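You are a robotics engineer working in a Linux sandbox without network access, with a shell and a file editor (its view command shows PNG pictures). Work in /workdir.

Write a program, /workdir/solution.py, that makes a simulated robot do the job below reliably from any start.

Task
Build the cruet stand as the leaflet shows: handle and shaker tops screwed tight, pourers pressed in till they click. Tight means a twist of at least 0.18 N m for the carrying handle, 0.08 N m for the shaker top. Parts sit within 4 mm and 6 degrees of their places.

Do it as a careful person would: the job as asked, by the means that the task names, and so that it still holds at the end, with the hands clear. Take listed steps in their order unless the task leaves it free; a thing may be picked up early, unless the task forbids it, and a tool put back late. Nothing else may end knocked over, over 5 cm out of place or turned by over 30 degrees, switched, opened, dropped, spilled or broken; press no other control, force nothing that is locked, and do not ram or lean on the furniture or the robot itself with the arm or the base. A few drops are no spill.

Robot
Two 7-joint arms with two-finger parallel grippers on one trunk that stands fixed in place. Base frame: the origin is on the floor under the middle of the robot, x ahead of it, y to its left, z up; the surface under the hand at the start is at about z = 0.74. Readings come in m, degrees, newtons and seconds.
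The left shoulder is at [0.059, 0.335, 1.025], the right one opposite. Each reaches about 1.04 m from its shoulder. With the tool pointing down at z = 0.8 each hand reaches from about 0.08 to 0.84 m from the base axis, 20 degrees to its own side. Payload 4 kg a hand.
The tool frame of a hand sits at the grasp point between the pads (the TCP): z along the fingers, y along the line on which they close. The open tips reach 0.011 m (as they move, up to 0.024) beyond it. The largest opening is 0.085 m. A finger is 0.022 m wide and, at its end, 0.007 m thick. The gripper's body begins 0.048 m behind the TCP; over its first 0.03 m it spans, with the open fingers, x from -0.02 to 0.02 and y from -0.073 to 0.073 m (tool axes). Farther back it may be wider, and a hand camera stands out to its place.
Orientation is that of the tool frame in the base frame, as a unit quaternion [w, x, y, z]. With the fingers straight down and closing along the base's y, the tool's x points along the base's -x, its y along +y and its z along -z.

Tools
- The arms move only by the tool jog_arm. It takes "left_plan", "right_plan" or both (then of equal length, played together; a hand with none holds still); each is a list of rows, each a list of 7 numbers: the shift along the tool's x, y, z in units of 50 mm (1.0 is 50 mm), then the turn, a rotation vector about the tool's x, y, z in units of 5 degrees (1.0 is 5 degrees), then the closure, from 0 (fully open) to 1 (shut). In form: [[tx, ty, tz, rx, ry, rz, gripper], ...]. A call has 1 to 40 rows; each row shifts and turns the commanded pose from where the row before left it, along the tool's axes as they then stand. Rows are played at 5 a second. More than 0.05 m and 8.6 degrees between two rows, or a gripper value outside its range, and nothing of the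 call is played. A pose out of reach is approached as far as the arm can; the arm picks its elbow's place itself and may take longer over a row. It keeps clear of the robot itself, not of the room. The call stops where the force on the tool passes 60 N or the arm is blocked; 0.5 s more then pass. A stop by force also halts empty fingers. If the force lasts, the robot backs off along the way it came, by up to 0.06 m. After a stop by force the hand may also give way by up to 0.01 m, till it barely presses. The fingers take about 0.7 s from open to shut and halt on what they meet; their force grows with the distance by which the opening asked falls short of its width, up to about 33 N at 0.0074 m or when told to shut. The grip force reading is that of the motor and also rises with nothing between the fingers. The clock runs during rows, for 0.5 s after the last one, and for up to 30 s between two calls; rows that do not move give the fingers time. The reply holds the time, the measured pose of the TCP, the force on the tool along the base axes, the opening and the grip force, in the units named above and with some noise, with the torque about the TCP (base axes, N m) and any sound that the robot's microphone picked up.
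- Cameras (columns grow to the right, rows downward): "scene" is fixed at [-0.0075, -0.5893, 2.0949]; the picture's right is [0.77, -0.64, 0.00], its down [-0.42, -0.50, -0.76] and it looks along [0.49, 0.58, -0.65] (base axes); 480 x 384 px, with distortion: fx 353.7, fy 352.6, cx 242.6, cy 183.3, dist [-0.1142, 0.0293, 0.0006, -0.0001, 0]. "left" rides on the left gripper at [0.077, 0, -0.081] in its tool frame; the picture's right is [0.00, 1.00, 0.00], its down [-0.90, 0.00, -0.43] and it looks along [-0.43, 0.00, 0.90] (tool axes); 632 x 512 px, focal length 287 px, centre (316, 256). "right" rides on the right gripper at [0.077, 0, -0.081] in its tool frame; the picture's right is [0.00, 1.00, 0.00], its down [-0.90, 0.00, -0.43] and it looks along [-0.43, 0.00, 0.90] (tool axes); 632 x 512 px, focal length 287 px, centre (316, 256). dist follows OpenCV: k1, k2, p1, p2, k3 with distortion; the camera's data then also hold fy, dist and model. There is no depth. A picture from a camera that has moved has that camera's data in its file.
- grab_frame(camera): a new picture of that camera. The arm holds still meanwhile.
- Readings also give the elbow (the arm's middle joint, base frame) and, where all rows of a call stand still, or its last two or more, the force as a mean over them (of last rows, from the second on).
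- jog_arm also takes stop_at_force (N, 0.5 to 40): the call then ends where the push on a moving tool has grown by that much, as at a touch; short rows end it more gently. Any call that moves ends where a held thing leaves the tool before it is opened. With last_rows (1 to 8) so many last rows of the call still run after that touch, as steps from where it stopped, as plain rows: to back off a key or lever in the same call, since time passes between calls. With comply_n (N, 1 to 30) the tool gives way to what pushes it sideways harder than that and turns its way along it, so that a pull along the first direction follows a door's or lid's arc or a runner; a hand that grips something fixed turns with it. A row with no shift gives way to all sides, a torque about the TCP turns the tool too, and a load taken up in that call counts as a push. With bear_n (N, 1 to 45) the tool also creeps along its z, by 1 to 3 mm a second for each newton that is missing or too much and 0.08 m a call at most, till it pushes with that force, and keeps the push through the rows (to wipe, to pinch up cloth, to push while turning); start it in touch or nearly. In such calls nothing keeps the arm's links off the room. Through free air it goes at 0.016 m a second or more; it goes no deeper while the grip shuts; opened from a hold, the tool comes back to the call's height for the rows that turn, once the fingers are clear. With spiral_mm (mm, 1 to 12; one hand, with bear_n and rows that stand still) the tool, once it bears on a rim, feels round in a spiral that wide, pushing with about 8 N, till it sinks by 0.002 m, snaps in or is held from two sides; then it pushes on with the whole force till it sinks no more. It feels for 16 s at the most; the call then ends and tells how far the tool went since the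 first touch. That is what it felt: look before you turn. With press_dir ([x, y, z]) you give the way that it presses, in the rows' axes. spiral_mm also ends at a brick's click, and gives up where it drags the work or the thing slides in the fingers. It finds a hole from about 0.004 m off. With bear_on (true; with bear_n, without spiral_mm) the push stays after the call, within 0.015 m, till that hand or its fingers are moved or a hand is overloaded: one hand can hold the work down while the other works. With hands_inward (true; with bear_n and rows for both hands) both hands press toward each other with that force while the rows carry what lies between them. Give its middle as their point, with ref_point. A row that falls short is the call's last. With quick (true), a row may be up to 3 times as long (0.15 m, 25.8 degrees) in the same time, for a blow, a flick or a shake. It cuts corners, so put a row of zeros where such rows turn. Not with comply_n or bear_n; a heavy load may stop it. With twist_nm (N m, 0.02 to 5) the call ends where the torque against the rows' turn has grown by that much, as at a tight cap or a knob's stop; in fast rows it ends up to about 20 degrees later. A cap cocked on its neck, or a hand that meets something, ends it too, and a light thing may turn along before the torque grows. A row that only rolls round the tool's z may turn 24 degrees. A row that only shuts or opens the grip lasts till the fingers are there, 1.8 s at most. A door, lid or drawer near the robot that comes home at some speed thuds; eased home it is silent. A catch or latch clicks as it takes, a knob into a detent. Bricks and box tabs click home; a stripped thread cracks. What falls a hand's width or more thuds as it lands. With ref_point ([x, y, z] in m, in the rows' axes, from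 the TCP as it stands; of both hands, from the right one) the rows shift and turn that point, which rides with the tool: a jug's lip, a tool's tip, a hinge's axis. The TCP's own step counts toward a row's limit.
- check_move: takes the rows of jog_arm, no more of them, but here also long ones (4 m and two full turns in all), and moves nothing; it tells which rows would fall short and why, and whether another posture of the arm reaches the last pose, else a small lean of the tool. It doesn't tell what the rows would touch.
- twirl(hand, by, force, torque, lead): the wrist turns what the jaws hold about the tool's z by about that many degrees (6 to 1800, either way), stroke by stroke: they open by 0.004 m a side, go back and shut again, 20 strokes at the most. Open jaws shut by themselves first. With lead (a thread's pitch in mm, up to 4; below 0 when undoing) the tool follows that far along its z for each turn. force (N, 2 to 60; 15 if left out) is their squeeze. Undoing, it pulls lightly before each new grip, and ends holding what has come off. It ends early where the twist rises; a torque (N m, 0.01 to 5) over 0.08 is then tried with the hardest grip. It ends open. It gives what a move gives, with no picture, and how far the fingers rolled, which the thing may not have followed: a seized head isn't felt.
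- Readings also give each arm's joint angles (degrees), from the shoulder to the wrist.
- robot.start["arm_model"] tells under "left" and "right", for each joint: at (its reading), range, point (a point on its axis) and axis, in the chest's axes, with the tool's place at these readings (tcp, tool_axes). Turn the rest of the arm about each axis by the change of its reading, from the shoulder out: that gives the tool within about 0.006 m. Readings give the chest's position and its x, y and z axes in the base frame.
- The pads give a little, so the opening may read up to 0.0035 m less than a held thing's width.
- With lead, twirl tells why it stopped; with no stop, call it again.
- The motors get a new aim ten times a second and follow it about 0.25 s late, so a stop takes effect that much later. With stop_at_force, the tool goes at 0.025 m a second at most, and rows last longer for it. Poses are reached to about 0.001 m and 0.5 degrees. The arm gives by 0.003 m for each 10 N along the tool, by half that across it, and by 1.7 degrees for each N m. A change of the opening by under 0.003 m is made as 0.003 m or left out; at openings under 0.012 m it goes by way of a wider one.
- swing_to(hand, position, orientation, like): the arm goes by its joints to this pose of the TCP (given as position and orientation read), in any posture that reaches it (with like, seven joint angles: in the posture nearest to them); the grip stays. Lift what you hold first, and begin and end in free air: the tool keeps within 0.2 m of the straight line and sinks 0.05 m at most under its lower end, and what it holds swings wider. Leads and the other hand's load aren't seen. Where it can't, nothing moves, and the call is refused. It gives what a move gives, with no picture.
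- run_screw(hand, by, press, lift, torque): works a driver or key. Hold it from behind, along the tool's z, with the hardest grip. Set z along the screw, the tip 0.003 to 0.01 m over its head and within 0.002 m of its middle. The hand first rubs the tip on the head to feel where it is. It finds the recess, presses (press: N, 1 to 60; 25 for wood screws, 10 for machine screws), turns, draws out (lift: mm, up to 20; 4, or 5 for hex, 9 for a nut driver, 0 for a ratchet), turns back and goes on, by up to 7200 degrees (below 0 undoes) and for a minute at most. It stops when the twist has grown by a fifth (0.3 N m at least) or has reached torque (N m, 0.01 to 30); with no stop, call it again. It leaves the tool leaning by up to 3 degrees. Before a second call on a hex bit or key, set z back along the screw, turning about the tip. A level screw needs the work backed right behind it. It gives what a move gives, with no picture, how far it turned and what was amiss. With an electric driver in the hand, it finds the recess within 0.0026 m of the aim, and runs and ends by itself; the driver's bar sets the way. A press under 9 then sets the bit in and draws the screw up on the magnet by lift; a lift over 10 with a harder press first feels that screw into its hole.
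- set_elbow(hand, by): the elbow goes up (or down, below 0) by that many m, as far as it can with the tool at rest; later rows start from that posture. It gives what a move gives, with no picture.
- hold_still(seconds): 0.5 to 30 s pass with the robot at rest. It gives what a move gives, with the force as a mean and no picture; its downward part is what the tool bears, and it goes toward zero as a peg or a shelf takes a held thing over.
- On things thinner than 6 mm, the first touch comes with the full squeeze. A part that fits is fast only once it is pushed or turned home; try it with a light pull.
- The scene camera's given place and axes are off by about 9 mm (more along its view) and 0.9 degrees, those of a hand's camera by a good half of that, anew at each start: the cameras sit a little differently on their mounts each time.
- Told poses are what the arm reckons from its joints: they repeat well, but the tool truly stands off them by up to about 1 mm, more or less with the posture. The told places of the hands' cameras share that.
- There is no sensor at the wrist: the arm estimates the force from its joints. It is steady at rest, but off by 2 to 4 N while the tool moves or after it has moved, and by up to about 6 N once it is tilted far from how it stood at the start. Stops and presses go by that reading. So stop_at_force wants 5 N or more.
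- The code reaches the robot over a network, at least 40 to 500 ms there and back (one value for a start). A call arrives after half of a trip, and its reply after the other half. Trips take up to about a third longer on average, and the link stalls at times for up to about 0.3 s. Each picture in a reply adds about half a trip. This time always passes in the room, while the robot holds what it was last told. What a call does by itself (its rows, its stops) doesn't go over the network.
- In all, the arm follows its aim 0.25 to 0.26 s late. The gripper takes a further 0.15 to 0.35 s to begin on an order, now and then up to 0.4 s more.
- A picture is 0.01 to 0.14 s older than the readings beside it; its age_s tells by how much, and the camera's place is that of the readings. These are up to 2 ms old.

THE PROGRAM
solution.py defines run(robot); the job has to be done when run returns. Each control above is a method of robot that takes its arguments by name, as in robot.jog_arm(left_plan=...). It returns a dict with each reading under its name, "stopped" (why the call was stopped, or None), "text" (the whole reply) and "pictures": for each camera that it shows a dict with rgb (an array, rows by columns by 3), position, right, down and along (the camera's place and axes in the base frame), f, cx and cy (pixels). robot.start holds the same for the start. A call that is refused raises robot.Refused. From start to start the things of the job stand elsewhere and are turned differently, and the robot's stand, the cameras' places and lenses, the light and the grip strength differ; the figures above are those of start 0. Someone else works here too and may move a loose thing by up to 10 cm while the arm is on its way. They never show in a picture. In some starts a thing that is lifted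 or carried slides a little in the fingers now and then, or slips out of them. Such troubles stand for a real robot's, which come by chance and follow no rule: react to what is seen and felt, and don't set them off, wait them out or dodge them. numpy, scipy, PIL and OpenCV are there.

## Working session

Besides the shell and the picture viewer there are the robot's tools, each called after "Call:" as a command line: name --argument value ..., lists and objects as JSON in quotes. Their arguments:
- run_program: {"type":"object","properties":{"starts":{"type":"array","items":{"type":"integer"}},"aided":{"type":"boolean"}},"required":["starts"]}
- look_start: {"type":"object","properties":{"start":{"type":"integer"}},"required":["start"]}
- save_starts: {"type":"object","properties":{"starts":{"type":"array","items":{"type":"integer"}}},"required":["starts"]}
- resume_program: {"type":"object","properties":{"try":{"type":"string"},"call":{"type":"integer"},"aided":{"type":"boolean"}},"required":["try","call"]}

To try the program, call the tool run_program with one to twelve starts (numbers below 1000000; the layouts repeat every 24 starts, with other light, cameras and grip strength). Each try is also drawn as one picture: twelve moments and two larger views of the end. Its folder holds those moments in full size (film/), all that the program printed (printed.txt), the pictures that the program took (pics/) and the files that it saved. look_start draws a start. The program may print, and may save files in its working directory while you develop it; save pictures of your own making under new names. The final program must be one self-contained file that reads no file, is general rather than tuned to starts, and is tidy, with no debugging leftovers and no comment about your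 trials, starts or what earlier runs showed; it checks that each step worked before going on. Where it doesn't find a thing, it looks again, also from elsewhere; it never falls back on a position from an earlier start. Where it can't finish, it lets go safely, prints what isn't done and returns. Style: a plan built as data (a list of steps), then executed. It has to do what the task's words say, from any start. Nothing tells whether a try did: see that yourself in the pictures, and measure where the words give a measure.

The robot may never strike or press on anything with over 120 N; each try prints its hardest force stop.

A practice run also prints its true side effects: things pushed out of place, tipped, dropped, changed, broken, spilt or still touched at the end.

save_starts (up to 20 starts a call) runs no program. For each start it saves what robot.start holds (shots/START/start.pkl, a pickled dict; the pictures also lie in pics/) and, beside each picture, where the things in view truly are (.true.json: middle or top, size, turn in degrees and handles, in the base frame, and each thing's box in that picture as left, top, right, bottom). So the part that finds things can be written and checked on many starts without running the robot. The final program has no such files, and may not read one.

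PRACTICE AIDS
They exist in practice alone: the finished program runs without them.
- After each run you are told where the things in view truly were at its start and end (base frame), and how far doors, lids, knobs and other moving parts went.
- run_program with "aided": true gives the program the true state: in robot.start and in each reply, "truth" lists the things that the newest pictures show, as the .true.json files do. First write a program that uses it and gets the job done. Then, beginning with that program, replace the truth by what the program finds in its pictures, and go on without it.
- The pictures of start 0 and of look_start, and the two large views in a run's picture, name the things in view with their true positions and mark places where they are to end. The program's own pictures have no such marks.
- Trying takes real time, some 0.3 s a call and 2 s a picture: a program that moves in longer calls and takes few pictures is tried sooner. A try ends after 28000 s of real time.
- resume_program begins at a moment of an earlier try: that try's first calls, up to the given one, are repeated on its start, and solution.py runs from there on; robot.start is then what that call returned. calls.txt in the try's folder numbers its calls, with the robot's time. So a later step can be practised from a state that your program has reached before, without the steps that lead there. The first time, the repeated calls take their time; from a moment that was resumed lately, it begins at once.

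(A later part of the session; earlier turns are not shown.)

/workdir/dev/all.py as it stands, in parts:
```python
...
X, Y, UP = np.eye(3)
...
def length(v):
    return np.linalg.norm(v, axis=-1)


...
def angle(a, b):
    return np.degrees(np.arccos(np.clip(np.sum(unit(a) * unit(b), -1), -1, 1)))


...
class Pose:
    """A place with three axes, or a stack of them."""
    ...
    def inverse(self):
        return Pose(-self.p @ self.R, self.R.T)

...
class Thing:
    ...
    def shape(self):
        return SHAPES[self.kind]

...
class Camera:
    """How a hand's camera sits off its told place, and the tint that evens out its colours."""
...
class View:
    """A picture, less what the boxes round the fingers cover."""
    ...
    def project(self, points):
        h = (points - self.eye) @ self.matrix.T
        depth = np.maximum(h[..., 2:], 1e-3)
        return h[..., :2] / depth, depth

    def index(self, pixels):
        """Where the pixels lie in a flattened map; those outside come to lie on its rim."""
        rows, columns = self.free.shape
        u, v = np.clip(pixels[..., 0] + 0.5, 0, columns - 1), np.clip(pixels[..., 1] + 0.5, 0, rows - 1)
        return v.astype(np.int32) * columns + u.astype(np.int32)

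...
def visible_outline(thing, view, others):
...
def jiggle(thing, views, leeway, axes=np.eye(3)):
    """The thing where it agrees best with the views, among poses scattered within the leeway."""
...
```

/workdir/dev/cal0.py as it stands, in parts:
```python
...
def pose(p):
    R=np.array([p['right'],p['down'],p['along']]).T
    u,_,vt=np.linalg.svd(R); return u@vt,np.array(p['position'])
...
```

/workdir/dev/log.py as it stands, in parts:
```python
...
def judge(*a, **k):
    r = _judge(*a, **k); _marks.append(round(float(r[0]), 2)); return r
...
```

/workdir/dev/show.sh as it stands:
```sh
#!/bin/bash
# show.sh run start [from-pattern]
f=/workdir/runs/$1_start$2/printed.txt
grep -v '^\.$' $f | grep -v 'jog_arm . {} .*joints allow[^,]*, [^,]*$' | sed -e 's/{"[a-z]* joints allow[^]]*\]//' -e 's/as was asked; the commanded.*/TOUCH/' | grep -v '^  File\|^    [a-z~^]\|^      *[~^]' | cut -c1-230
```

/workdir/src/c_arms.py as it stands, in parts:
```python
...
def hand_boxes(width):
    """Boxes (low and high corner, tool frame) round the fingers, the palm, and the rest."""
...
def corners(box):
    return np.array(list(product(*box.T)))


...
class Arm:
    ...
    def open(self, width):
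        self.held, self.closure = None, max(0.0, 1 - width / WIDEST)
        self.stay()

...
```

```bash
cd /workdir && dev/show.sh 018 23 | grep -v "stop_at_force': 8" | cut -c1-190| tail -n +2
```

```text
  60.8 #42 STEP draw_near stand cpu 33
 111.1 #52   confirm stand [50, 52] True [1.25, 1.24] moved [-0.3 -0.2 -0.1] err [ 1.6 -0.5 -0.4] tilt 0/0 dyaw 1.0
 111.1 #52  way stand left w25/35 a0 lean 0 cost 0.9 -> U [420.   0. 740.]
 125.7 #63   in hand stand 63 [1.12, 1.28] was err [ 2.7 -1.2 -0.7] tilt 0/0 dyaw 1.2 now err [ 1.5 -1.2 -0.5] tilt 2/0 dyaw 0.6 J [ 45.  41.   0.  91.  -0.  48. -45.] [ 51.  41.  11.  92. -
 131.1 #67     jog_arm l {'stop_at_force': 6} [421.6 -26.5 788.9] F [-1.5  0.5 -6.6] Tz -0.2 w 25.9  TOUCH
 132.5 #68     jog_arm l {'stop_at_force': 6} [421.4 -26.4 788.9] F [-1.   0.7 -6.1] Tz -0.09 w 25.9  TOUCH
 132.5 #68   put: off [ 0.4 -0.2  0.2]
 152.2 #81   confirm stand [74, 78, 81] True [1.25, 1.27] moved [ 0.3 -0.8 -0.1] err [ 0.7 -1.  -0.1] tilt 0/0 dyaw 0.0
 152.2 #81 STEP set_in rail cpu 35
 162.2 #87   confirm rail [85, 87] True [1.78, 1.78] moved [ 0.1  0.2 -0.1] err [ 1.7  0.2 -0.4] tilt 0/0 dyaw 0.0
 162.2 #87  way rail left w48/68 a0 lean 0 cost 1.3 -> rail [420.7  -1.  783.9]
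 179.4 #100   in hand rail 100 [1.45, 1.46] was err [ 0.8 -1.6  0.7] tilt 0/0 dyaw 0.0 now err [ 1.  -1.1  0.5] tilt 0/0 dyaw -0.0 J [45. 38.  0. 88. -0. 54. 45.] [39. 38. -9. 88.  7. 54. 40
 179.4 #100   confirm stand [98, 100] True [1.04, 1.05] moved [-1.   1.2 -0. ] err [-0.3  0.2 -0.1] tilt 0/0 dyaw -0.3
 184.9 #104     jog_arm l {'stop_at_force': 6} [418.4 -26.6 831.4] F [-0.4 -0.5  0.3] Tz -0.04 w 47.2  TOUCH
 186.2 #105     jog_arm l {'stop_at_force': 6} [418.3 -26.6 831.4] F [-0.2 -0.6  0.3] Tz 0.01 w 47.2  TOUCH
 190.4 #106     jog_arm l {'bear_n': 10, 'spiral_mm': 4} [419.9 -27.1 807.4] F [-1.1  0.7  4.5] Tz 0.11 w 47.2 ank and bears again, or is held from two sides; the commanded pose is now the m
 190.4 #106   put: off [-0.5  0.4  0.3]
 193.6 #108 STEP set_in handle cpu 36
 204.3 #115   confirm handle [113, 115] True [1.41, 1.42] moved [-0.3  0.3  0. ] err [1.6 0.4 0.6] tilt 0/0
 204.3 #115  way handle left w30/40 a0 lean 0 cost 0.8 -> handle [419.6 -25.8 796.9]
 221.3 #128   in hand handle 128 [1.21, 1.27] was err [ 1.6  0.1 -0.2] tilt 0/1 now err [ 1.9  0.3 -0. ] tilt 0/1 J [45. 31.  0. 79.  0. 70. 89.] [ 33.  32. -19.  80.  11.  71.  81.]
 221.3 #128   confirm rail [126, 128] True [1.58, 1.58] moved [ 0.8 -0.5 -0. ] err [ 1.5 -0.3 -0.1] tilt 0/0 dyaw 0.5
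 228.1 #132     jog_arm l {'stop_at_force': 6} [421.  -25.5 923.3] F [0.3 0.  0. ] Tz 0.01 w 30.1  TOUCH
 229.6 #133     jog_arm l {'stop_at_force': 6} [421.  -25.5 923.3] F [-1.  -0.9 -0.2] Tz -0.03 w 30.1  TOUCH
 229.6 #133   put: off [ 1.5  0.  -0.1]
 232.5 #135 STEP screw_handle handle cpu 38
 246.0 #144   confirm handle [142, 144] True [1.12, 1.1] moved [-0.6 -0.7  0. ] err [-0.3 -1.   0.4] tilt 0/0
 246.0 #144  way handle right w30/40 a0 lean 0 cost 0.0 -> None None
 321.6 #151     twirl r {'by': 1800, 'force': 30, 'torque': 0.28, 'lead': 1.25} [419.3 -26.9 920. ] F [-0.9  0.1 -0.2] Tz 0.02 w 44.8  {'fingers rolled': 940.0, 'strokes': 6}
 377.5 #152     twirl r {'by': 1800, 'force': 30, 'torque': 0.28, 'lead': 1.25} [419.2 -26.  918.1] F [-0.7  0.2 -1.2] Tz -0.02 w 44.5 the twist at the wrist rose to the torque asked for {'f
 380.6 #154 STEP set_in oil cruet cpu 38
 389.3 #161   confirm oil cruet [159, 161] True [1.46, 1.46, 1.46, 0.97] moved [-1.   0.2 -1.1] err [ 0.9 -0.6 -3. ] tilt 95/92
 393.5 #166   confirm oil cruet [164, 166] True [1.45, 1.45, 1.45] moved [ 1.  -0.1  0.2] err [ 1.9 -0.5 -2.4] tilt 95/92
 393.5 #166  way oil cruet right w46/56 a120 lean 25 cost 7.4 -> L [ 420. -296.  763.]
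 410.7 #178   in hand oil cruet 178 [1.28, 1.46] was err [ 0.   2.4 -0.8] tilt 90/86 now err [-0.1  1.4 -3.4] tilt 87/86 J [-12.  36.   0. 121. -49.  40. 145.] [-32.  40. -27. 121. -25.  30.
 416.0 #182     jog_arm r {'stop_at_force': 6} [ 420.4 -253.7  771.7] F [-1.3 -0.7 -0.1] Tz -0.01 w 44.0  TOUCH
 417.1 #183     jog_arm r {'stop_at_force': 6} [ 420.2 -253.9  771.6] F [-0.2  0.7  2.1] Tz -0.04 w 44.0  }
 417.1 #183   put: off [ 0.2  0.3 -3. ]
 428.6 #192   confirm oil cruet [190, 192] True [1.49, 1.49, 1.48, 1.49] moved [ 0.6 -2.7  1.7] err [ 0.3 -1.4 -1.3] tilt 91/92
 428.6 #192  way oil cruet right w46/56 a60 lean 30 cost 5.1 -> U [420. 240. 740.]
 447.9 #204   in hand oil cruet 204 [0.84, 1.04] was err [ 1.1  0.6 -0.6] tilt 0/1 now err [ 0.7 -0.1  0.8] tilt 0/1 J [ 34.  65.   0.  71. -71.  67. 131.] [ 20.  68. -28.  71. -46.  52. 121
 453.4 #208     jog_arm r {'stop_at_force': 6} [424.5 234.5 788.8] F [-0.7  0.1  0.5] Tz 0.01 w 44.8  TOUCH
 455.0 #209     jog_arm r {'stop_at_force': 6} [425.3 233.9 788.6] F [-0.8 -0.1  0.2] Tz -0.07 w 44.8  TOUCH
 455.0 #209   put: off [0.4 0.9 0.1]
 474.9 #219   confirm oil cruet [217, 219] True [1.44, 1.42] moved [ 0.9  1.3 -0. ] err [0.6 0.9 0.1] tilt 0/0
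 474.9 #219  way oil cruet left w21/31 a0 lean 0 cost 0.6 -> oil cruet [468.3 -26.7 755.9]
 498.3 #233   in hand oil cruet 233 [1.37, 1.39] was err [0.7 0.2 0.7] tilt 0/1 now err [ 0.2 -0.   0.2] tilt 0/1 J [ 41.  37.   0.  74.  -0.  70. 124.] [ 18.  44. -45.  74.  30.  75. 102.]
 498.3 #233   confirm rail [231, 233] True [1.47, 1.47] moved [-0.2  0.5 -0.1] err [ 1.4 -0.8 -0.3] tilt 0/0 dyaw 0.3
 508.0 #237     jog_arm l {'stop_at_force': 6} [468.3 -27.4 872.1] F [ 0.  -1.  -0.4] Tz -0.03 w 20.3  TOUCH
 509.5 #238     jog_arm l {'stop_at_force': 6} [468.4 -27.4 872.1] F [ 0.  -0.4  0.3] Tz 0.06 w 20.3  TOUCH
 509.5 #238   put: off [-1.3 -0.9 -0.6]
 512.4 #240 STEP set_in vinegar cruet cpu 43
 528.7 #249   confirm vinegar cruet [247, 249] True [1.64, 1.64] moved [-1.3  1.2 -0. ] err [ 0.6 -0.8 -0.7] tilt 0/0
 528.7 #249  way vinegar cruet right w21/31 a10 lean 10 cost 1.3 -> vinegar cruet [371.6 -24.3 755.7]
 548.1 #263   in hand vinegar cruet 263 [1.3, 1.37] was err [ 1.1 -0.7 -0.4] tilt 0/0 now err [ 1.1 -0.7 -0.3] tilt 0/0 J [ 49.  18.   0. 106.   8.  48. -39.] [ 43.  18.  -7. 106.  11.  48. 
 548.1 #263   confirm rail [261, 263] True [1.47, 1.46] moved [-0.7 -0.2 -0.1] err [ 0.7 -1.  -0.4] tilt 0/0 dyaw 0.1
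 557.3 #267     jog_arm r {'stop_at_force': 6} [368.3 -25.4 871.3] F [ 0.   1.2 -0.7] Tz -0.03 w 21.6  TOUCH
 558.8 #268     jog_arm r {'stop_at_force': 6} [368.3 -25.2 871.4] F [-0.9 -0.1 -0.8] Tz -0.05 w 21.6  TOUCH
 558.8 #268   put: off [-0.6 -0.7 -0.2]
 562.0 #270 STEP set_in oil pourer cpu 44
 574.5 #278   confirm pourer [276, 278] True [1.4, 1.39] moved [-0.6 -0.2  0. ] err [ 1.2  0.2 -0. ] tilt 0/0
 574.5 #278  way pourer left w21/31 a0 lean 0 cost 1.6 -> oil pourer [466.8 -27.6 859.6]
 591.9 #291   in hand pourer 291 [1.24, 1.15] was err [0.7 0.5 0. ] tilt 0/0 now err [1.  0.6 0.2] tilt 0/0 J [ 42.  37.   0.  74.  -0.  69. 123.] [ 21.  42. -38.  74.  26.  73. 105.]
 591.9 #291   confirm oil cruet [289, 291] True [1.47, 1.47] moved [ 0.5 -0.2 -0. ] err [ 1.3  0.2 -0.4] tilt 0/0
 598.7 #295     jog_arm l {'stop_at_force': 6} [466.9 -27.8 895.5] F [-2.2 -0.6  1.2] Tz -0.08 w 20.8  TOUCH
 599.8 #296     jog_arm l {'stop_at_force': 6} [467.3 -28.3 895.2] F [-2.1  0.7  6. ] Tz 0.09 w 20.8  }
 599.8 #296   put: off [ 0.6 -0.7 -2.5]
 603.1 #298 STEP press_pourer oil pourer cpu 45
 616.1 #306   confirm pourer [304, 306] True [1.1, 1.05] moved [-1.  -0.6 -0. ] err [-0.7 -0.4  2.6] tilt 0/0
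 616.1 #306  way pourer right w8/20 a0 lean 0 cost 0.0 -> None None
 629.2 #314     jog_arm r {'stop_at_force': 40} [469.5 -25.6 907.7] F [-1.2 -0.8  2.8] Tz 0.09 w 7.2  TOUCH
 633.5 #317 STEP set_in vinegar pourer cpu 46
 647.7 #325   confirm pourer [323, 325] True [1.02, 1.02, 1.02, 0.9] moved [-0.1  0.1 -0. ] err [2.1 0.1 1. ] tilt 88/90
 647.7 #325  way pourer left w0/0 a90 lean 2 cost -3.9 -> None [702.3 161.2 750.2]
 660.7 #333     jog_arm l {'bear_n': 6} [714.7 148.2 785.8] F [-3.6 -1.8  6.2] Tz 0.14 w 0.0  }
 667.0 #340   confirm pourer [338, 340] True [1.06, 1.09, 1.12, 0.56] moved [ 0.2 -0.4  2.6] err [2.6 1.3 3.8] tilt 88/90
 667.0 #340  way pourer left w0/0 a90 lean 2 cost -3.3 -> None [696.5 147.4 750.2]
 679.6 #348     jog_arm l {'bear_n': 6} [709.2 134.9 785.7] F [-0.5 -0.3  4.9] Tz -0.06 w 0.0  }
 690.6 #357   confirm pourer [355, 357] True [0.86, 1.11, 1.09, 0.8] moved [-0.7 -2.3 -3.4] err [ 1.9 -0.5 -0.8] tilt 90/90
 690.6 #357  way pourer left w21/31 a90 lean 2 cost 7.2 -> L [420.  266.  750.5]
 706.1 #369   in hand pourer 369 [1.15, 1.06] was err [ 0.8 -1.2 -2.1] tilt 90/89 now err [ 0.8 -0.8 -1.8] tilt 90/89 J [ 14.  31.   0. 120.  -1.  29.  77.] [ -2.  32. -20. 120.  20.  31.  5
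 711.8 #373     jog_arm l {'stop_at_force': 6} [420.4 247.1 769.6] F [-0.3 -1.3 -0.2] Tz -0.05 w 20.3  TOUCH
 713.2 #374     jog_arm l {'stop_at_force': 6} [420.2 247.  769.6] F [-1.2 -2.2  0.5] Tz -0.11 w 20.3  TOUCH
 713.2 #374   put: off [ 0.2  0.4 -0.9]
 726.3 #383   confirm pourer [381, 383] True [1.07, 1.08, 1.0, 0.91] moved [0.5 0.9 0.1] err [1.8 0.3 0. ] tilt 89/90
 726.3 #383  way pourer left w21/31 a90 lean 0 cost 7.3 -> L [420.  346.  750.5]
 737.8 #393   in hand pourer 393 [0.95, 1.02] was err [0.5 0.4 1. ] tilt 90/91 now err [0.6 0.5 1. ] tilt 90/91 J [  1.  30.   0. 122.   0.  28. -91.] [  6.  30.   9. 122.  -9.  29. -81.]
 743.2 #397     jog_arm l {'stop_at_force': 6} [419.3 326.7 770.8] F [ 0.5  0.4 -0.6] Tz -0.16 w 20.8  TOUCH
 744.5 #398     jog_arm l {'stop_at_force': 6} [419.5 326.7 770.8] F [0.3 0.5 0.4] Tz -0.18 w 20.8  TOUCH
 744.5 #398   put: off [-0.3 -0.2 -0. ]
 754.3 #402 TROUBLE the left arm fell short: None
Traceback (most recent call last):
<run_path>.Trouble: the left arm fell short: None
 754.3 #402 END cpu 49
```

```bash
cd /workdir && dev/show.sh 018 5 | grep -v "stop_at_force': 8" | cut -c1-190| tail -n +2 | head -70; echo; dev/show.sh 018 22 | grep -v "stop_at_force': 8" | cut -c1-190| tail -n 32
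```

```text
  57.3 #42 STEP draw_near stand cpu 33
  96.1 #48   confirm vinegar cruet [46, 48] True [1.58, 1.72, 1.66, 1.73] moved [ 2.3  0.2 -5.4] err [-0.3  0.3 -0.8] tilt 70/71
  96.1 #48  way vinegar cruet right w46/56 a60 lean 15 cost 4.9 -> U [ 420. -240.  740.]
 112.9 #59   in hand vinegar cruet 59 [1.12, 1.15] was err [-0.7 -1.4  0.9] tilt 0/1 now err [-0.7 -0.9  0.7] tilt 1/1 J [  40.   62.    0.   80.   30.   93. -159.] [  71.   78.   65.   82. 
 117.7 #63     jog_arm r {'stop_at_force': 6} [ 422.2 -231.9  790.5] F [-1.1  1.2 -0.8] Tz 0.4 w 44.8  TOUCH
 118.9 #64     jog_arm r {'stop_at_force': 6} [ 422.6 -232.2  790.7] F [-2.  -1.6 -0.6] Tz 0.35 w 44.8  TOUCH
 118.9 #64   put: off [0.1 0.2 0.5]
 135.7 #73   confirm stand [71, 73] True [1.23, 1.23] moved [ 0.1  0.3 -0.1] err [-0.5  0.8 -0.2] tilt 0/0 dyaw 1.1
 135.7 #73  way stand right w25/35 a0 lean 0 cost 0.9 -> U [420.   0. 740.]
 146.9 #81   in hand stand 81 [1.16, 1.46] was err [0.4 0.5 0. ] tilt 0/1 dyaw 1.5 now err [-1.1  0.8 -2.8] tilt 1/1 dyaw 0.0 J [ 40.  38.   0.  98.  -0.  45. -40.] [ 58.  39.  27. 100. -23.
 152.0 #85     jog_arm r {'stop_at_force': 6} [422.7 -26.5 789. ] F [-0.3  0.7 -5.6] Tz 0.12 w 25.9  TOUCH
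 153.2 #86     jog_arm r {'stop_at_force': 6} [422.4 -26.2 788.9] F [-0.2  0.2 -6.1] Tz 0.07 w 25.9  TOUCH
 153.2 #86   put: off [ 0.3  0.1 -2.9]
 178.1 #100   confirm stand [93, 97, 100] True [1.24, 1.28] moved [ 0.2 -0.1 -0.1] err [-0.5  0.  -0.1] tilt 0/0 dyaw -1.6
 178.1 #100 STEP set_in rail cpu 37
 187.0 #106   confirm rail [104, 106] True [1.84, 1.85] moved [ 0.1 -0.6  0. ] err [-0.5 -0.1 -0.3] tilt 0/0 dyaw -0.0
 187.0 #106  way rail left w48/68 a0 lean 0 cost 1.3 -> rail [420.5   0.  783.9]
 204.5 #120   in hand rail 120 [1.37, 1.51] was err [-0.5  0.5 -0.5] tilt 0/0 dyaw -0.5 now err [-1.2  0.1 -0.3] tilt 0/0 dyaw -0.2 J [45. 37.  0. 89. -0. 54. 46.] [ 28.  40. -27.  89.  20. 
 204.5 #120   confirm stand [118, 120] True [1.1, 1.11] moved [ 1.2  0.8 -0. ] err [ 0.7  0.8 -0.1] tilt 0/0 dyaw -0.3
 211.4 #124     jog_arm l {'stop_at_force': 6} [422.  -25.3 809.1] F [-1.4  0.8  0.3] Tz 0.1 w 46.8  TOUCH
 212.9 #125     jog_arm l {'stop_at_force': 6} [421.8 -25.6 806.5] F [-1.4  0.5  1.9] Tz 0.07 w 46.8  TOUCH
 214.2 #126     jog_arm l {'stop_at_force': 6} [421.6 -25.6 806.5] F [-1.5  0.7  1.9] Tz 0.17 w 46.8  TOUCH
 214.2 #126   put: off [ 0.8 -0.1 -0.1]
 217.8 #128 STEP set_in handle cpu 38
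 230.7 #135   confirm handle [133, 135] True [0.69, 1.4, 1.39, 1.08] moved [ -1.3  -2.5 -10. ] err [ 1.1  0.1 -5.1] tilt 83/88
 240.8 #142   confirm handle [140, 142] True [1.05, 1.23, 1.1, 0.82] moved [-2.3 -1.7  8.1] err [ 0.1 -0.9 -0.9] tilt 87/88
 244.6 #147   confirm handle [145, 147] True [1.18, 1.19, 1.01, 1.08] moved [ 0.1 -0.3  0. ] err [ 0.1 -1.3 -0.1] tilt 86/88
 244.6 #147  way handle left w10/20 a90 lean 3 cost 6.9 -> L [420.  303.5 755. ]
 260.3 #159   in hand handle 159 [1.01, 1.24] was err [0.6 0.2 0.1] tilt 90/92 now err [-0.3 -1.4  0.3] tilt 90/92 J [ 17.  31.   0. 119.   0.  31.  72.] [  5.  32. -16. 118.  16.  32.  58.]
 265.1 #163     jog_arm l {'stop_at_force': 6} [420.4 227.3 774.8] F [ 0.4  2.1 -0.6] Tz 0.04 w 10.1  TOUCH
 266.3 #164     jog_arm l {'stop_at_force': 6} [420.6 227.3 774.3] F [ 0.3  1.3 -0.3] Tz 0.09 w 10.1  TOUCH
 266.3 #164   put: off [-0.3  0.2  0. ]
 279.4 #173   confirm handle [171, 173] True [1.15, 1.08, 1.06, 0.97] moved [-0.3  2.  -4.3] err [0.2 0.3 0.8] tilt 87/88
 279.4 #173  way handle left w10/20 a60 lean 30 cost 4.9 -> U [420. 320. 740.]
 296.7 #184   in hand handle 184 [0.45, 1.31] was err [ 0.6 -1.3 -1. ] tilt 0/1 now err [-0.1  5.   1.9] tilt 2/1 J [ 40.  52.   0. 103.  43.  77.  20.] [ 33.  53.  -9. 103.  48.  82.  15.]
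 300.7 #187     jog_arm l {'stop_at_force': 6} [421.4 296.5 809.3] F [1.5 1.5 0.9] Tz 0.19 w 9.5  TOUCH
 301.9 #188     jog_arm l {'stop_at_force': 6} [421.1 296.4 809.3] F [1.6 1.2 1.1] Tz 0.11 w 9.5  TOUCH
 301.9 #188   put: off [ 0.1 -0.2  1.8]
 311.5 #196   confirm handle [194, 196] True [0.43, 1.24] moved [-0.1 -7.3 -0.2] err [-0.7  0.4  2.1] tilt 0/0
 311.5 #196  way handle left w30/40 a0 lean 0 cost 0.5 -> handle [421.5 -25.2 796.9]
 327.1 #209   in hand handle 209 [0.94, 1.04] was err [-0.6  0.9  1.8] tilt 0/0 now err [-2.6  4.3 -8.4] tilt 1/0 J [45. 31.  0. 79. -0. 70. 15.] [ 32.  32. -20.  79.  11.  71.   7.]
 327.1 #209   confirm rail [207, 209] True [1.61, 1.6] moved [-0.6 -0.6 -0.1] err [-0.9  0.3 -0.2] tilt 0/0 dyaw -0.3
 332.8 #213     jog_arm l {'stop_at_force': 6} [423.9 -29.9 936.2] F [-0.5  2.   1.5] Tz 0.16 w 30.1  TOUCH
 334.2 #214     jog_arm l {'stop_at_force': 6} [423.7 -29.8 936.1] F [-0.7  1.6  1.9] Tz 0.15 w 30.1  TOUCH
 334.2 #214   put: off [-0.8 -1.1  2.4]
 336.9 #216 STEP screw_handle handle cpu 44
 348.8 #225   confirm handle [223, 225] False [0.1, 0.38] moved [0. 0. 0.] err [-28.1  59.3  79.3] tilt 0/119
 348.8 #225   SEARCH handle [ 0.4 -0.   0.9]
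 368.8 #239   found [444.6 -84.  773.5] [ 0.6 -0.7 -0.3]
 368.8 #239 TROUBLE no way to get at the handle
Traceback (most recent call last):
<run_path>.Trouble: no way to get at the handle
 368.8 #239 END cpu 47

 514.8 #261   confirm oil cruet [259, 261] True [0.55, 1.3] moved [ 2.5 -3.3 -1. ] err [ 1.4 -0.5 -0.1] tilt 0/0
 514.8 #261  way oil cruet left w21/31 a0 lean 0 cost 0.6 -> oil cruet [469.  -28.2 754.7]
 531.9 #275   in hand oil cruet 275 [1.3, 1.39] was err [ 1.7 -0.5  0. ] tilt 0/1 now err [ 1.4 -0.6 -0.3] tilt 0/1 J [ 42.  37.   0.  73.  -0.  70. 124.] [ 30.  38. -20.  74.  13.  70. 114.
 531.9 #275   confirm rail [273, 275] True [1.5, 1.5] moved [-0.   0.4 -0. ] err [ 1.5 -1.  -1.3] tilt 0/0 dyaw 0.2
 540.5 #279     jog_arm l {'stop_at_force': 6} [469.6 -27.9 872.5] F [-0.4  0.2  2.5] Tz -0.07 w 20.4  TOUCH
 541.8 #280     jog_arm l {'stop_at_force': 6} [470.5 -27.8 872.7] F [-0.8  1.   3.3] Tz -0.08 w 20.4  TOUCH
 541.8 #280   put: off [0.6 0.3 1.5]
 544.6 #282 STEP set_in vinegar cruet cpu 46
 558.6 #290   confirm vinegar cruet [288, 290] True [1.46, 1.44, 1.43, 1.46] moved [-1.2  0.8  2.6] err [1.7 1.2 0.2] tilt 95/92
 558.6 #290  way vinegar cruet right w46/56 a120 lean 26 cost 9.2 -> L [ 420. -296.  763.]
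 575.8 #302   in hand vinegar cruet 302 [1.4, 1.39] was err [-0.2  1.   0.7] tilt 90/86 now err [-0.2  1.4  0.9] tilt 90/86 J [-17.  37.   0. 119. -44.  43. 145.] [-48.  47. -45. 118.   3.  
 580.4 #306     jog_arm r {'stop_at_force': 6} [ 420.7 -288.9  777.4] F [ 0.6 -0.5  2.2] Tz 0.16 w 45.9  TOUCH
 581.5 #307     jog_arm r {'stop_at_force': 6} [ 420.5 -289.1  777.4] F [ 0.9 -1.   2.3] Tz 0.17 w 45.9  TOUCH
 581.5 #307   put: off [0.6 0.2 4.3]
 591.7 #316   confirm vinegar cruet [314, 316] True [0.98, 1.43, 1.43, 1.44] moved [ 0.8 -1.2 -5.2] err [ 0.9 -1.1 -1. ] tilt 91/92
 591.7 #316  way vinegar cruet right w46/56 a60 lean 30 cost 4.7 -> U [420. 240. 740.]
 610.2 #328   in hand vinegar cruet 328 [1.31, 1.47] was err [-0.7  1.5 -1.1] tilt 0/1 now err [-0.3  0.9  0.9] tilt 1/1 J [ 34.  65.   0.  70. -71.  67. 130.] [ 11.  76. -51.  70. -16.  44.
 615.3 #332     jog_arm r {'stop_at_force': 6} [424.3 233.8 789.9] F [2.1 0.7 2.9] Tz 0.46 w 44.7  TOUCH
 617.0 #333     jog_arm r {'stop_at_force': 6} [423.9 233.  789.9] F [2.7 0.5 3.2] Tz 0.46 w 44.7  TOUCH
 617.0 #333   put: off [0.1 0.2 1.9]
 634.2 #344   confirm vinegar cruet [342, 344] True [1.27, 1.34] moved [ 1.4 -1.8 -1.3] err [1.4 0.1 0.5] tilt 0/0
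 634.2 #344  way vinegar cruet left w21/31 a0 lean 0 cost 0.6 -> vinegar cruet [373.1 -26.4 754.7]
 650.1 #358   in hand vinegar cruet 358 [1.21, 1.38] was err [-0.2 -0.1  1.1] tilt 0/0 now err [-0.8 -0.8  7.8] tilt 1/0 J [ 49.  29.   0.  89.   0.  63. 116.] [ 32.  31. -26.  89.  15.  64.
 650.1 #358   confirm rail [356, 358] True [0.88, 0.88] moved [ 0.3 -0.2 -0. ] err [ 1.8 -1.3 -1.4] tilt 0/0 dyaw 0.2
 658.2 #362     jog_arm l {'stop_at_force': 6} [372.9 -25.8 873.1] F [-2.3  1.1  1.5] Tz 0.0 w 20.4  TOUCH
 659.4 #363     jog_arm l {'stop_at_force': 6} [372.9 -25.9 873.1] F [-1.7  1.1  1.2] Tz 0.03 w 20.4  TOUCH
 676.6 #364     jog_arm l {'bear_n': 10, 'spiral_mm': 4} [372.4 -25.7 872.7] F [-1.8 -0.1  8.1] Tz -0.15 w 20.4  , 'the left tool went since the first touch': [-0.0008, 0.0005, -0.0004]}
 676.6 #364 TROUBLE it does not go in
Traceback (most recent call last):
<run_path>.Trouble: it does not go in
 676.6 #364 END cpu 50
```

```bash
cd /workdir && ls runs/018_start7/pics | head -30 | tr '\n' ' '; ls dev; cat > dev/dv.py <<'E'
"""helpers to replay dumps"""
import sys, pickle, glob, json, types
sys.path.insert(0,'/workdir')
import numpy as np, cv2
src=''.join(open(f).read() for f in sorted(glob.glob('/workdir/src/[a-z]_*.py')))
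S=types.ModuleType('S'); sys.modules['S']=S; exec(compile(src,'S','exec'),S.__dict__)
from S import *
np.set_printoptions(precision=1,suppress=True,linewidth=200)
_N = {'cruet stand':'stand','holed rail':'rail','green oil cruet':'oil cruet','brown vinegar cruet':'vinegar cruet','white salt shaker':'salt shaker','black pepper shaker':'pepper shaker','blue toothpick pot':'pot','carrying handle':'handle','pourer':'pourer','shaker top':'top','red drying board':'red board','white cruet board':'white board'}
def view_of(d, info):
    f=glob.glob(f"{d}/pics/{info['call']:03d}_{info['side']}.png")[0]
    rgb=cv2.imread(f)[...,::-1].copy()
    p,R=info['told']; L=info['lens']
    pic=dict(rgb=rgb,position=p,right=R[:,0],down=R[:,1],along=R[:,2],f=L[0,0],cx=L[0,2]+.5,cy=L[1,2]+.5)
    tool=Pose(*info['tool'])
    v=View(pic,Camera(Pose(*info['mount']),info['tint']),[tool@corners(b) for b in hand_boxes(info['width'])[:7]])
    v.tool=tool; v.truth=info['truth']; v.call=info['call']; v.side=info['side']; v.width=info['width']
    return v
def load(run,start):
    d=f'/workdir/runs/{run}_start{start}'
    return d,pickle.load(open(d+'/dump.pkl','rb'))
def unpack(d,e):
    things=[Thing(k,Pose(p,R)) for k,p,R in e['things']]
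    return things, things[e['i']], [view_of(d,i) for i in e['views']]
def centre(th): return th.pose @ (np.array([0,0,{'stand':.034,'rail':.004,'red board':.016,'white board':.005}.get(th.kind, th.shape.height/2)]))
def err(th,truth):
    c=centre(th); T=[t for t in truth if _N.get(t['name'])==th.kind]
    if not T: return np.full(3,np.nan),None
    t=min(T,key=lambda t:length(c-t['centre'])); return (c-t['centre'])*1e3,t
def draw(v,things,colours,z=3,half=110,others=()):
    c=v.project(things[0].middle)[0]
    x0,y0=int(np.clip(c[0]-half,0,632-2*half)),int(np.clip(c[1]-half,0,512-2*half))
    im=cv2.resize(v.rgb[y0:y0+2*half,x0:x0+2*half,::-1],None,fx=z,fy=z,interpolation=cv2.INTER_CUBIC)
    for th,col in zip(things,colours):
        pts=visible_outline(th,v,others)[0]
        for u in v.project(pts)[0]:
            cv2.circle(im,(int((u[0]-x0+.5)*z),int((u[1]-y0+.5)*z)),1,col,-1)
    return im
E
cat > dev/h1.py <<'E'
from dv import *
ims=[]
for run,st,call in [('018',7,223),('018',5,184),('018',5,209),('018',22,358)]:
    d,D=load(run,st)
    e=[e for e in D if e['tag']=='hand' and e['views'][0]['call']==call][0]
    things,th,(v,)=unpack(d,e)
    axes=v.tool.R
    slid=jiggle(th,[v],(7,.3,7,.3,10,.3),axes); m,slid=judge(slid,[v],[],(2,.3,2,.3,2,.3),axes)
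    print(th.kind,m,err(th,v.truth)[0],err(slid,v.truth)[0],'shift tool',(slid.middle-th.middle)@axes*1e3, angle(slid.pose.z,th.pose.z))
    ims.append(draw(v,[th,slid],[(0,0,255),(0,255,0)],z=2,half=150))
cv2.imwrite('/workdir/v/h1.png',np.vstack([np.hstack(ims[:2]),np.hstack(ims[2:])]))
E
cd dev && python3 h1.py
```

```text
000_left.json 000_left.png 000_right.json 000_right.png 000_scene.json 000_scene.png 007_left.json 007_left.png 010_left.json 010_left.png 013_left.json 013_left.png 016_left.json 016_left.png 019_left.json 019_left.png 021_left.json 021_left.png 024_left.json 024_left.png 026_left.json 026_left.png 032_right.json 032_right.png 036_right.json 036_right.png 038_right.json 038_right.png 042_right.json 042_right.png all.py
base.py
build.sh
c1.py
cal.pkl
cal0.py
cal2.pkl
data.py
e1.py
g1.py
g2.py
g3.py
g4.py
g5.py
g5.sh
g6.py
gt.pkl
kin.py
lib.py
log.py
meas.py
p1.py
p2.py
p3.py
p4.py
p5.py
plan_view.py
sheet.py
show.sh
survey_solution.py
t1.py
t2.py
t3.py
t4.py
t5.py
t6.py
t7.py
t8.py
worlds.pkl
x.pyTraceback (most recent call last):
  File "/workdir/dev/h1.py", line 6, in <module>
    things,th,(v,)=unpack(d,e)
                   ~~~~~~^^^^^
  File "/workdir/dev/dv.py", line 24, in unpack
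    return things, things[e['i']], [view_of(d,i) for i in e['views']]
                                    ~~~~~~~^^^^^
  File "/workdir/dev/dv.py", line 11, in view_of
    f=glob.glob(f"{d}/pics/{info['call']:03d}_{info['side']}.png")[0]
      ~~~~~~~~~~~~~~~~~~~~~~~~~~~~~~~~~~~~~~~~~~~~~~~~~~~~~~~~~~~~^^^
IndexError: list index out of range
```

```bash
cd /workdir && ls runs/018_start7/pics | grep png | tr '\n' ' '; du -sh runs/018_start7; grep -c grab runs/018_start7/calls.txt; cat runs/018_start7/pics/007_left.json | head -c 600
```

```text
000_left.png 000_right.png 000_scene.png 007_left.png 010_left.png 013_left.png 016_left.png 019_left.png 021_left.png 024_left.png 026_left.png 032_right.png 036_right.png 038_right.png 042_right.png 044_right.png 046_right.png 049_right.png 051_right.png 056_right.png 058_right.png 071_right.png 084_right.png 089_right.png 092_right.png 099_left.png 102_left.png 114_left.png 116_left.png 130_left.png 133_left.png 145_left.png 147_left.png 163_right.png 165_right.png 181_right.png 183_right.png 195_right.png 197_right.png 210_right.png 212_right.png 225_right.png 240_left.png 242_left.png 254_left.png 265_left.png 267_left.png 279_left.png 281_left.png 294_left.png 296_left.png 307_left.png 309_left.png 323_right.png 325_right.png 344_left.png 346_left.png 357_left.png 359_left.png 370_left.png 372_left.png 391_right.png 393_right.png 30M	runs/018_start7
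60
{"position": [0.3745, 0.2638, 1.1139], "right": [-0.2138, 0.9769, 0.0007], "down": [0.8837, 0.1931, 0.4263], "along": [0.4164, 0.0918, -0.9046], "f": 287.2, "cx": 316.0, "cy": 256.0, "age_s": 0.039}
```

```bash
cd /workdir/dev && python3 - <<'E'
s=open('dv.py').read()
s=s.replace("""    f=glob.glob(f"{d}/pics/{info['call']:03d}_{info['side']}.png")[0]
""","""    if d not in _G:
        calls=[int(l.split()[0]) for l in open(d+'/calls.txt') if 'grab_frame' in l]
        fs=sorted([f for f in glob.glob(d+'/pics/*.png') if '/000_' not in f],key=lambda f:int(f.split('/')[-1].split('_')[0]))
        _G[d]=[(f,np.array(json.load(open(f[:-4]+'.json'))['position']),np.array(json.load(open(f[:-4]+'.json'))['right'])) for f in fs],calls
    fs,calls=_G[d]
    k=calls.index(info['call']) if info['call'] in calls else 0
    f=min(enumerate(fs),key=lambda a:length(a[1][1]-info['told'][0])+.1*length(a[1][2]-info['told'][1][:,0])+1e-6*abs(a[0]-k))[1]
    assert length(f[1]-info['told'][0])<1e-3
    f=f[0]
""").replace("def view_of","_G={}\ndef view_of")
open('dv.py','w').write(s)
E
python3 h1.py
```

```text
vinegar cruet 1.5909596677583535 [ 0.7 -2.  -0.6] [-0.4  2.5 -0.1] shift tool [3.7 0.  2.9] 2.518945188091677
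handle 1.2973312487953799 [ 0.6 -1.3 -1. ] [-0.1  5.   1.9] shift tool [-5.7  0.8  4. ] 1.9337808280129518
handle 1.0448977133060684 [-0.6  0.9  1.8] [-2.6  4.3 -8.4] shift tool [-4.  -0.  10.1] 0.9208123940749405
vinegar cruet 1.3796642891761 [-0.2 -0.1  1.1] [-0.8 -0.8  7.8] shift tool [ 0.7 -0.5 -6.7] 1.122067364808607
```

View /workdir/v/h1.png

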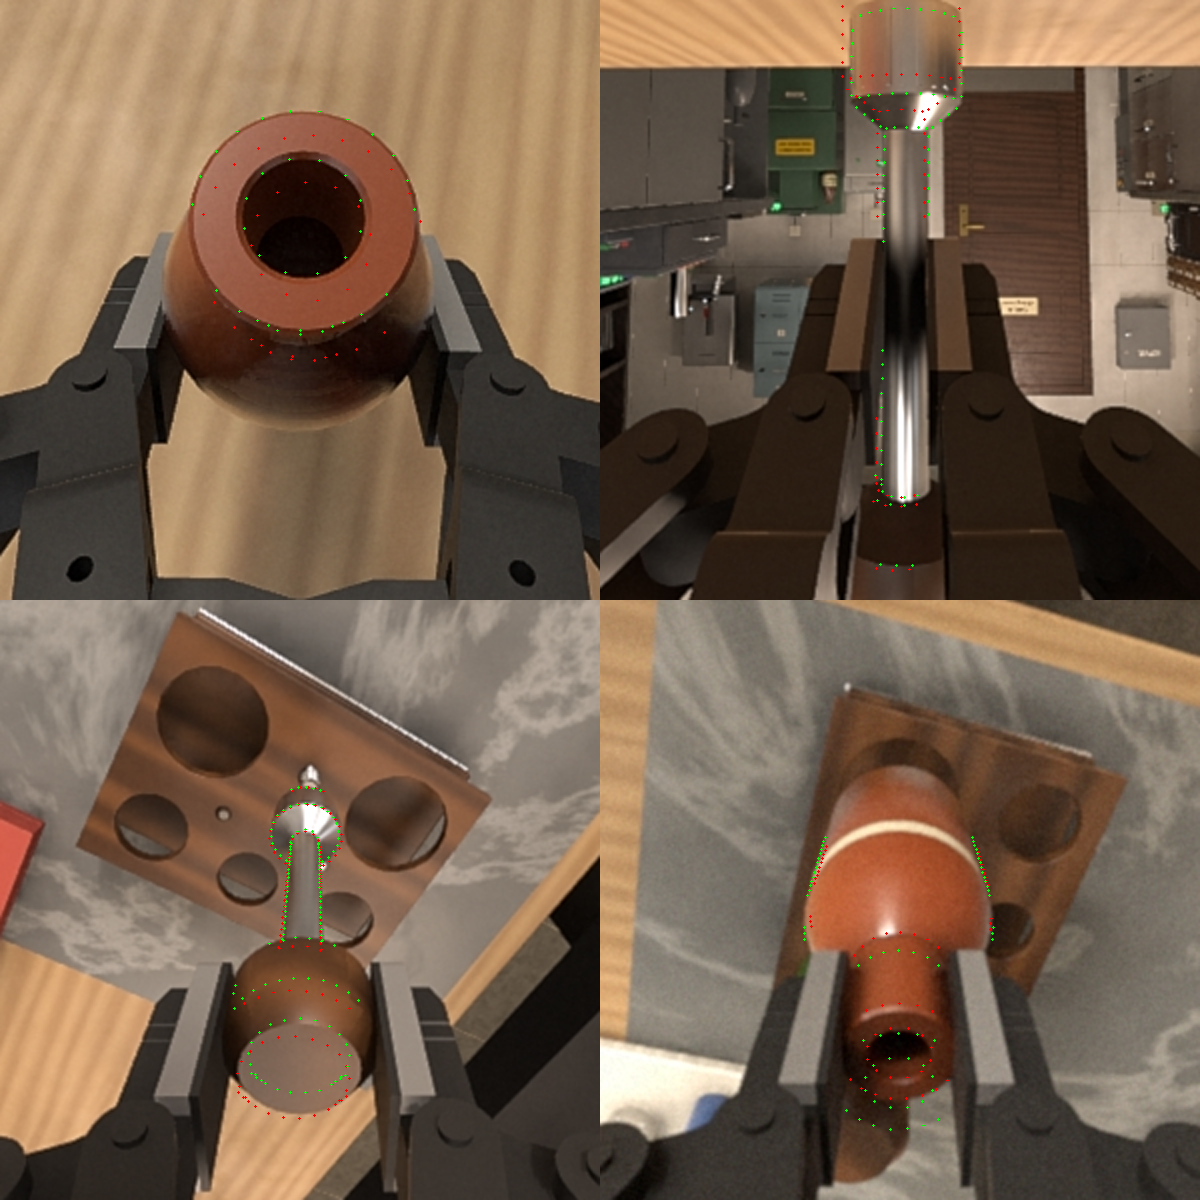

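```bash
cd /workdir/dev && cat > h2.py <<'E'
from dv import *
for run,st in [('018',7),('018',5),('018',22)]:
    d,D=load(run,st)
    for e in D:
        if e['tag']!='hand': continue
        i=e['views'][0]; tool=Pose(*i['tool']); cam=tool.inverse()@Pose(*i['told'])
        things,th,(v,)=unpack(d,e)
        er,t=err(th,v.truth)
        print(st,i['call'],i['side'][0],th.kind,cam.p*1e3,np.degrees(np.arccos(cam.R[2,2])).round(2),'lean',angle(tool.z,-UP).round(),'err(tool axes)',er@tool.R, 'mount',np.array(i['mount'][0])*1e3, Rotation.from_matrix(i['mount'][1]).as_rotvec(degrees=True), t['tilt'])
E
python3 h2.py; python3 -c "
from dv import *
d,D=load('018',7); print(D[3]['views'][0]['truth'][0])"
```

```text
7 59 r stand [ 76.5  -0.  -81.8] 25.45 lean 0.0 err(tool axes) [-0.2  0.3  1.5] mount [ 1.7 -0.4  0.8] [-0.3 -0.1 -0.4] 0
7 98 l rail [ 76.9   0.4 -82.8] 25.46 lean 0.0 err(tool axes) [0.1 0.6 0.4] mount [-1.4  1.5 -0.9] [-0.4 -0.1 -0.4] 0
7 125 l handle [ 76.8   0.7 -82.7] 25.45 lean 0.0 err(tool axes) [0.2 0.6 0.6] mount [-1.4  1.5 -0.9] [-0.4 -0.1 -0.4] 0
7 170 r oil cruet [ 76.7   0.1 -81.8] 25.48 lean 10.0 err(tool axes) [-0.2 -0.5  0.3] mount [ 1.7 -0.4  0.8] [-0.3 -0.1 -0.4] 0
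7 196 r vinegar cruet [ 77.1  -0.1 -81.8] 25.54 lean 0.0 err(tool axes) [-4.   0.3  2.7] mount [ 1.7 -0.4  0.8] [-0.3 -0.1 -0.4] 88
7 223 l vinegar cruet [ 78.2  -0.4 -82.4] 25.56 lean 45.0 err(tool axes) [-1.9  0.2 -1. ] mount [-1.4  1.5 -0.9] [-0.4 -0.1 -0.4] 0
7 249 l vinegar cruet [ 77.1   0.3 -82.6] 25.5 lean 0.0 err(tool axes) [ 1.6 -0.3  0.5] mount [-1.4  1.5 -0.9] [-0.4 -0.1 -0.4] 0
7 276 l pourer [ 77.4   0.2 -82.8] 25.39 lean 0.0 err(tool axes) [ 1.3 -0.8 -0.2] mount [-1.4  1.5 -0.9] [-0.4 -0.1 -0.4] 0
7 324 l pourer [ 76.6   0.3 -82.5] 25.51 lean 0.0 err(tool axes) [-0.6  0.5  0.4] mount [-1.4  1.5 -0.9] [-0.4 -0.1 -0.4] 1
5 59 r vinegar cruet [ 77.   0. -82.] 25.5 lean 60.0 err(tool axes) [1.5 0.3 0.9] mount [ 2.8 -1.8  2.7] [-0.1  0.1 -0.7] 1
5 81 r stand [ 76.9  -0.1 -81.8] 25.58 lean 0.0 err(tool axes) [ 0.4 -0.5 -0. ] mount [ 2.8 -1.8  2.7] [-0.1  0.1 -0.7] 1
5 120 l rail [ 77.1   0.4 -82.8] 25.55 lean 0.0 err(tool axes) [-0.5  0.6  0.5] mount [ 3.9 -6.2  4.7] [-0.2  0.4  0.1] 0
5 159 l handle [ 76.8   0.8 -83.3] 25.56 lean 0.0 err(tool axes) [-0.2 -0.6 -0.1] mount [ 3.9 -6.2  4.7] [-0.2  0.4  0.1] 92
5 184 l handle [ 75.7   0.4 -82.2] 25.57 lean 60.0 err(tool axes) [ 1.5 -0.6 -0.6] mount [ 3.9 -6.2  4.7] [-0.2  0.4  0.1] 1
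5 209 l handle [ 76.5   0.7 -83.1] 25.59 lean 0.0 err(tool axes) [-1.   0.1 -1.8] mount [ 3.9 -6.2  4.7] [-0.2  0.4  0.1] 0
22 62 l stand [ 77.1  -0.1 -82.6] 25.56 lean 10.0 err(tool axes) [0.1 0.2 0.1] mount [ 0.6  1.  10.6] [ 0.5  0.1 -0. ] 1
22 98 l rail [ 77.1  -0.4 -83. ] 25.33 lean 0.0 err(tool axes) [-0.1 -0.2  0.2] mount [ 0.6  1.  10.6] [ 0.5  0.1 -0. ] 0
22 122 l handle [ 76.5   0.3 -82.2] 25.53 lean 15.0 err(tool axes) [-1.6  0.5  0.9] mount [ 0.6  1.  10.6] [ 0.5  0.1 -0. ] 89
22 147 l handle [ 75.9   0.2 -81.7] 25.46 lean 60.0 err(tool axes) [-1.2  0.3  0.6] mount [ 0.6  1.  10.6] [ 0.5  0.1 -0. ] 1
22 178 l handle [ 76.9   0.8 -82.1] 25.45 lean 0.0 err(tool axes) [-0.5  1.4 -1.6] mount [ 0.6  1.  10.6] [ 0.5  0.1 -0. ] 1
22 221 r oil cruet [ 77.4   0.4 -81.7] 25.62 lean 30.0 err(tool axes) [0.5 0.3 1.9] mount [-0.8  3.2 -4.8] [-0.2  0.3 -0.1] 86
22 246 r oil cruet [ 77.1  -0.3 -81.9] 25.53 lean 60.0 err(tool axes) [-0.1  0.4  1.7] mount [-0.8  3.2 -4.8] [-0.2  0.3 -0.1] 0
22 275 l oil cruet [ 76.8   0.  -82.6] 25.38 lean 0.0 err(tool axes) [-1.5 -0.9 -0. ] mount [ 0.6  1.  10.6] [ 0.5  0.1 -0. ] 1
22 302 r vinegar cruet [ 77.1  -0.1 -81.8] 25.52 lean 30.0 err(tool axes) [ 1.2 -0.2 -0.1] mount [-0.8  3.2 -4.8] [-0.2  0.3 -0.1] 86
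22 328 r vinegar cruet [ 77.6  -0.1 -81.8] 25.59 lean 60.0 err(tool axes) [-0.1  0.1  2. ] mount [-0.8  3.2 -4.8] [-0.2  0.3 -0.1] 1
22 358 l vinegar cruet [ 76.5   0.2 -82.4] 25.43 lean 0.0 err(tool axes) [ 0.2 -0.1 -1.1] mount [ 0.6  1.  10.6] [ 0.5  0.1 -0. ] 0
{'name': 'cruet stand', 'centre': [0.381, -0.05, 0.774], 'size': [0.16, 0.12, 0.068], 'yaw': -180.0, 'tilt': 0, 'foot_top_z': [0.74, 0.808]}
```

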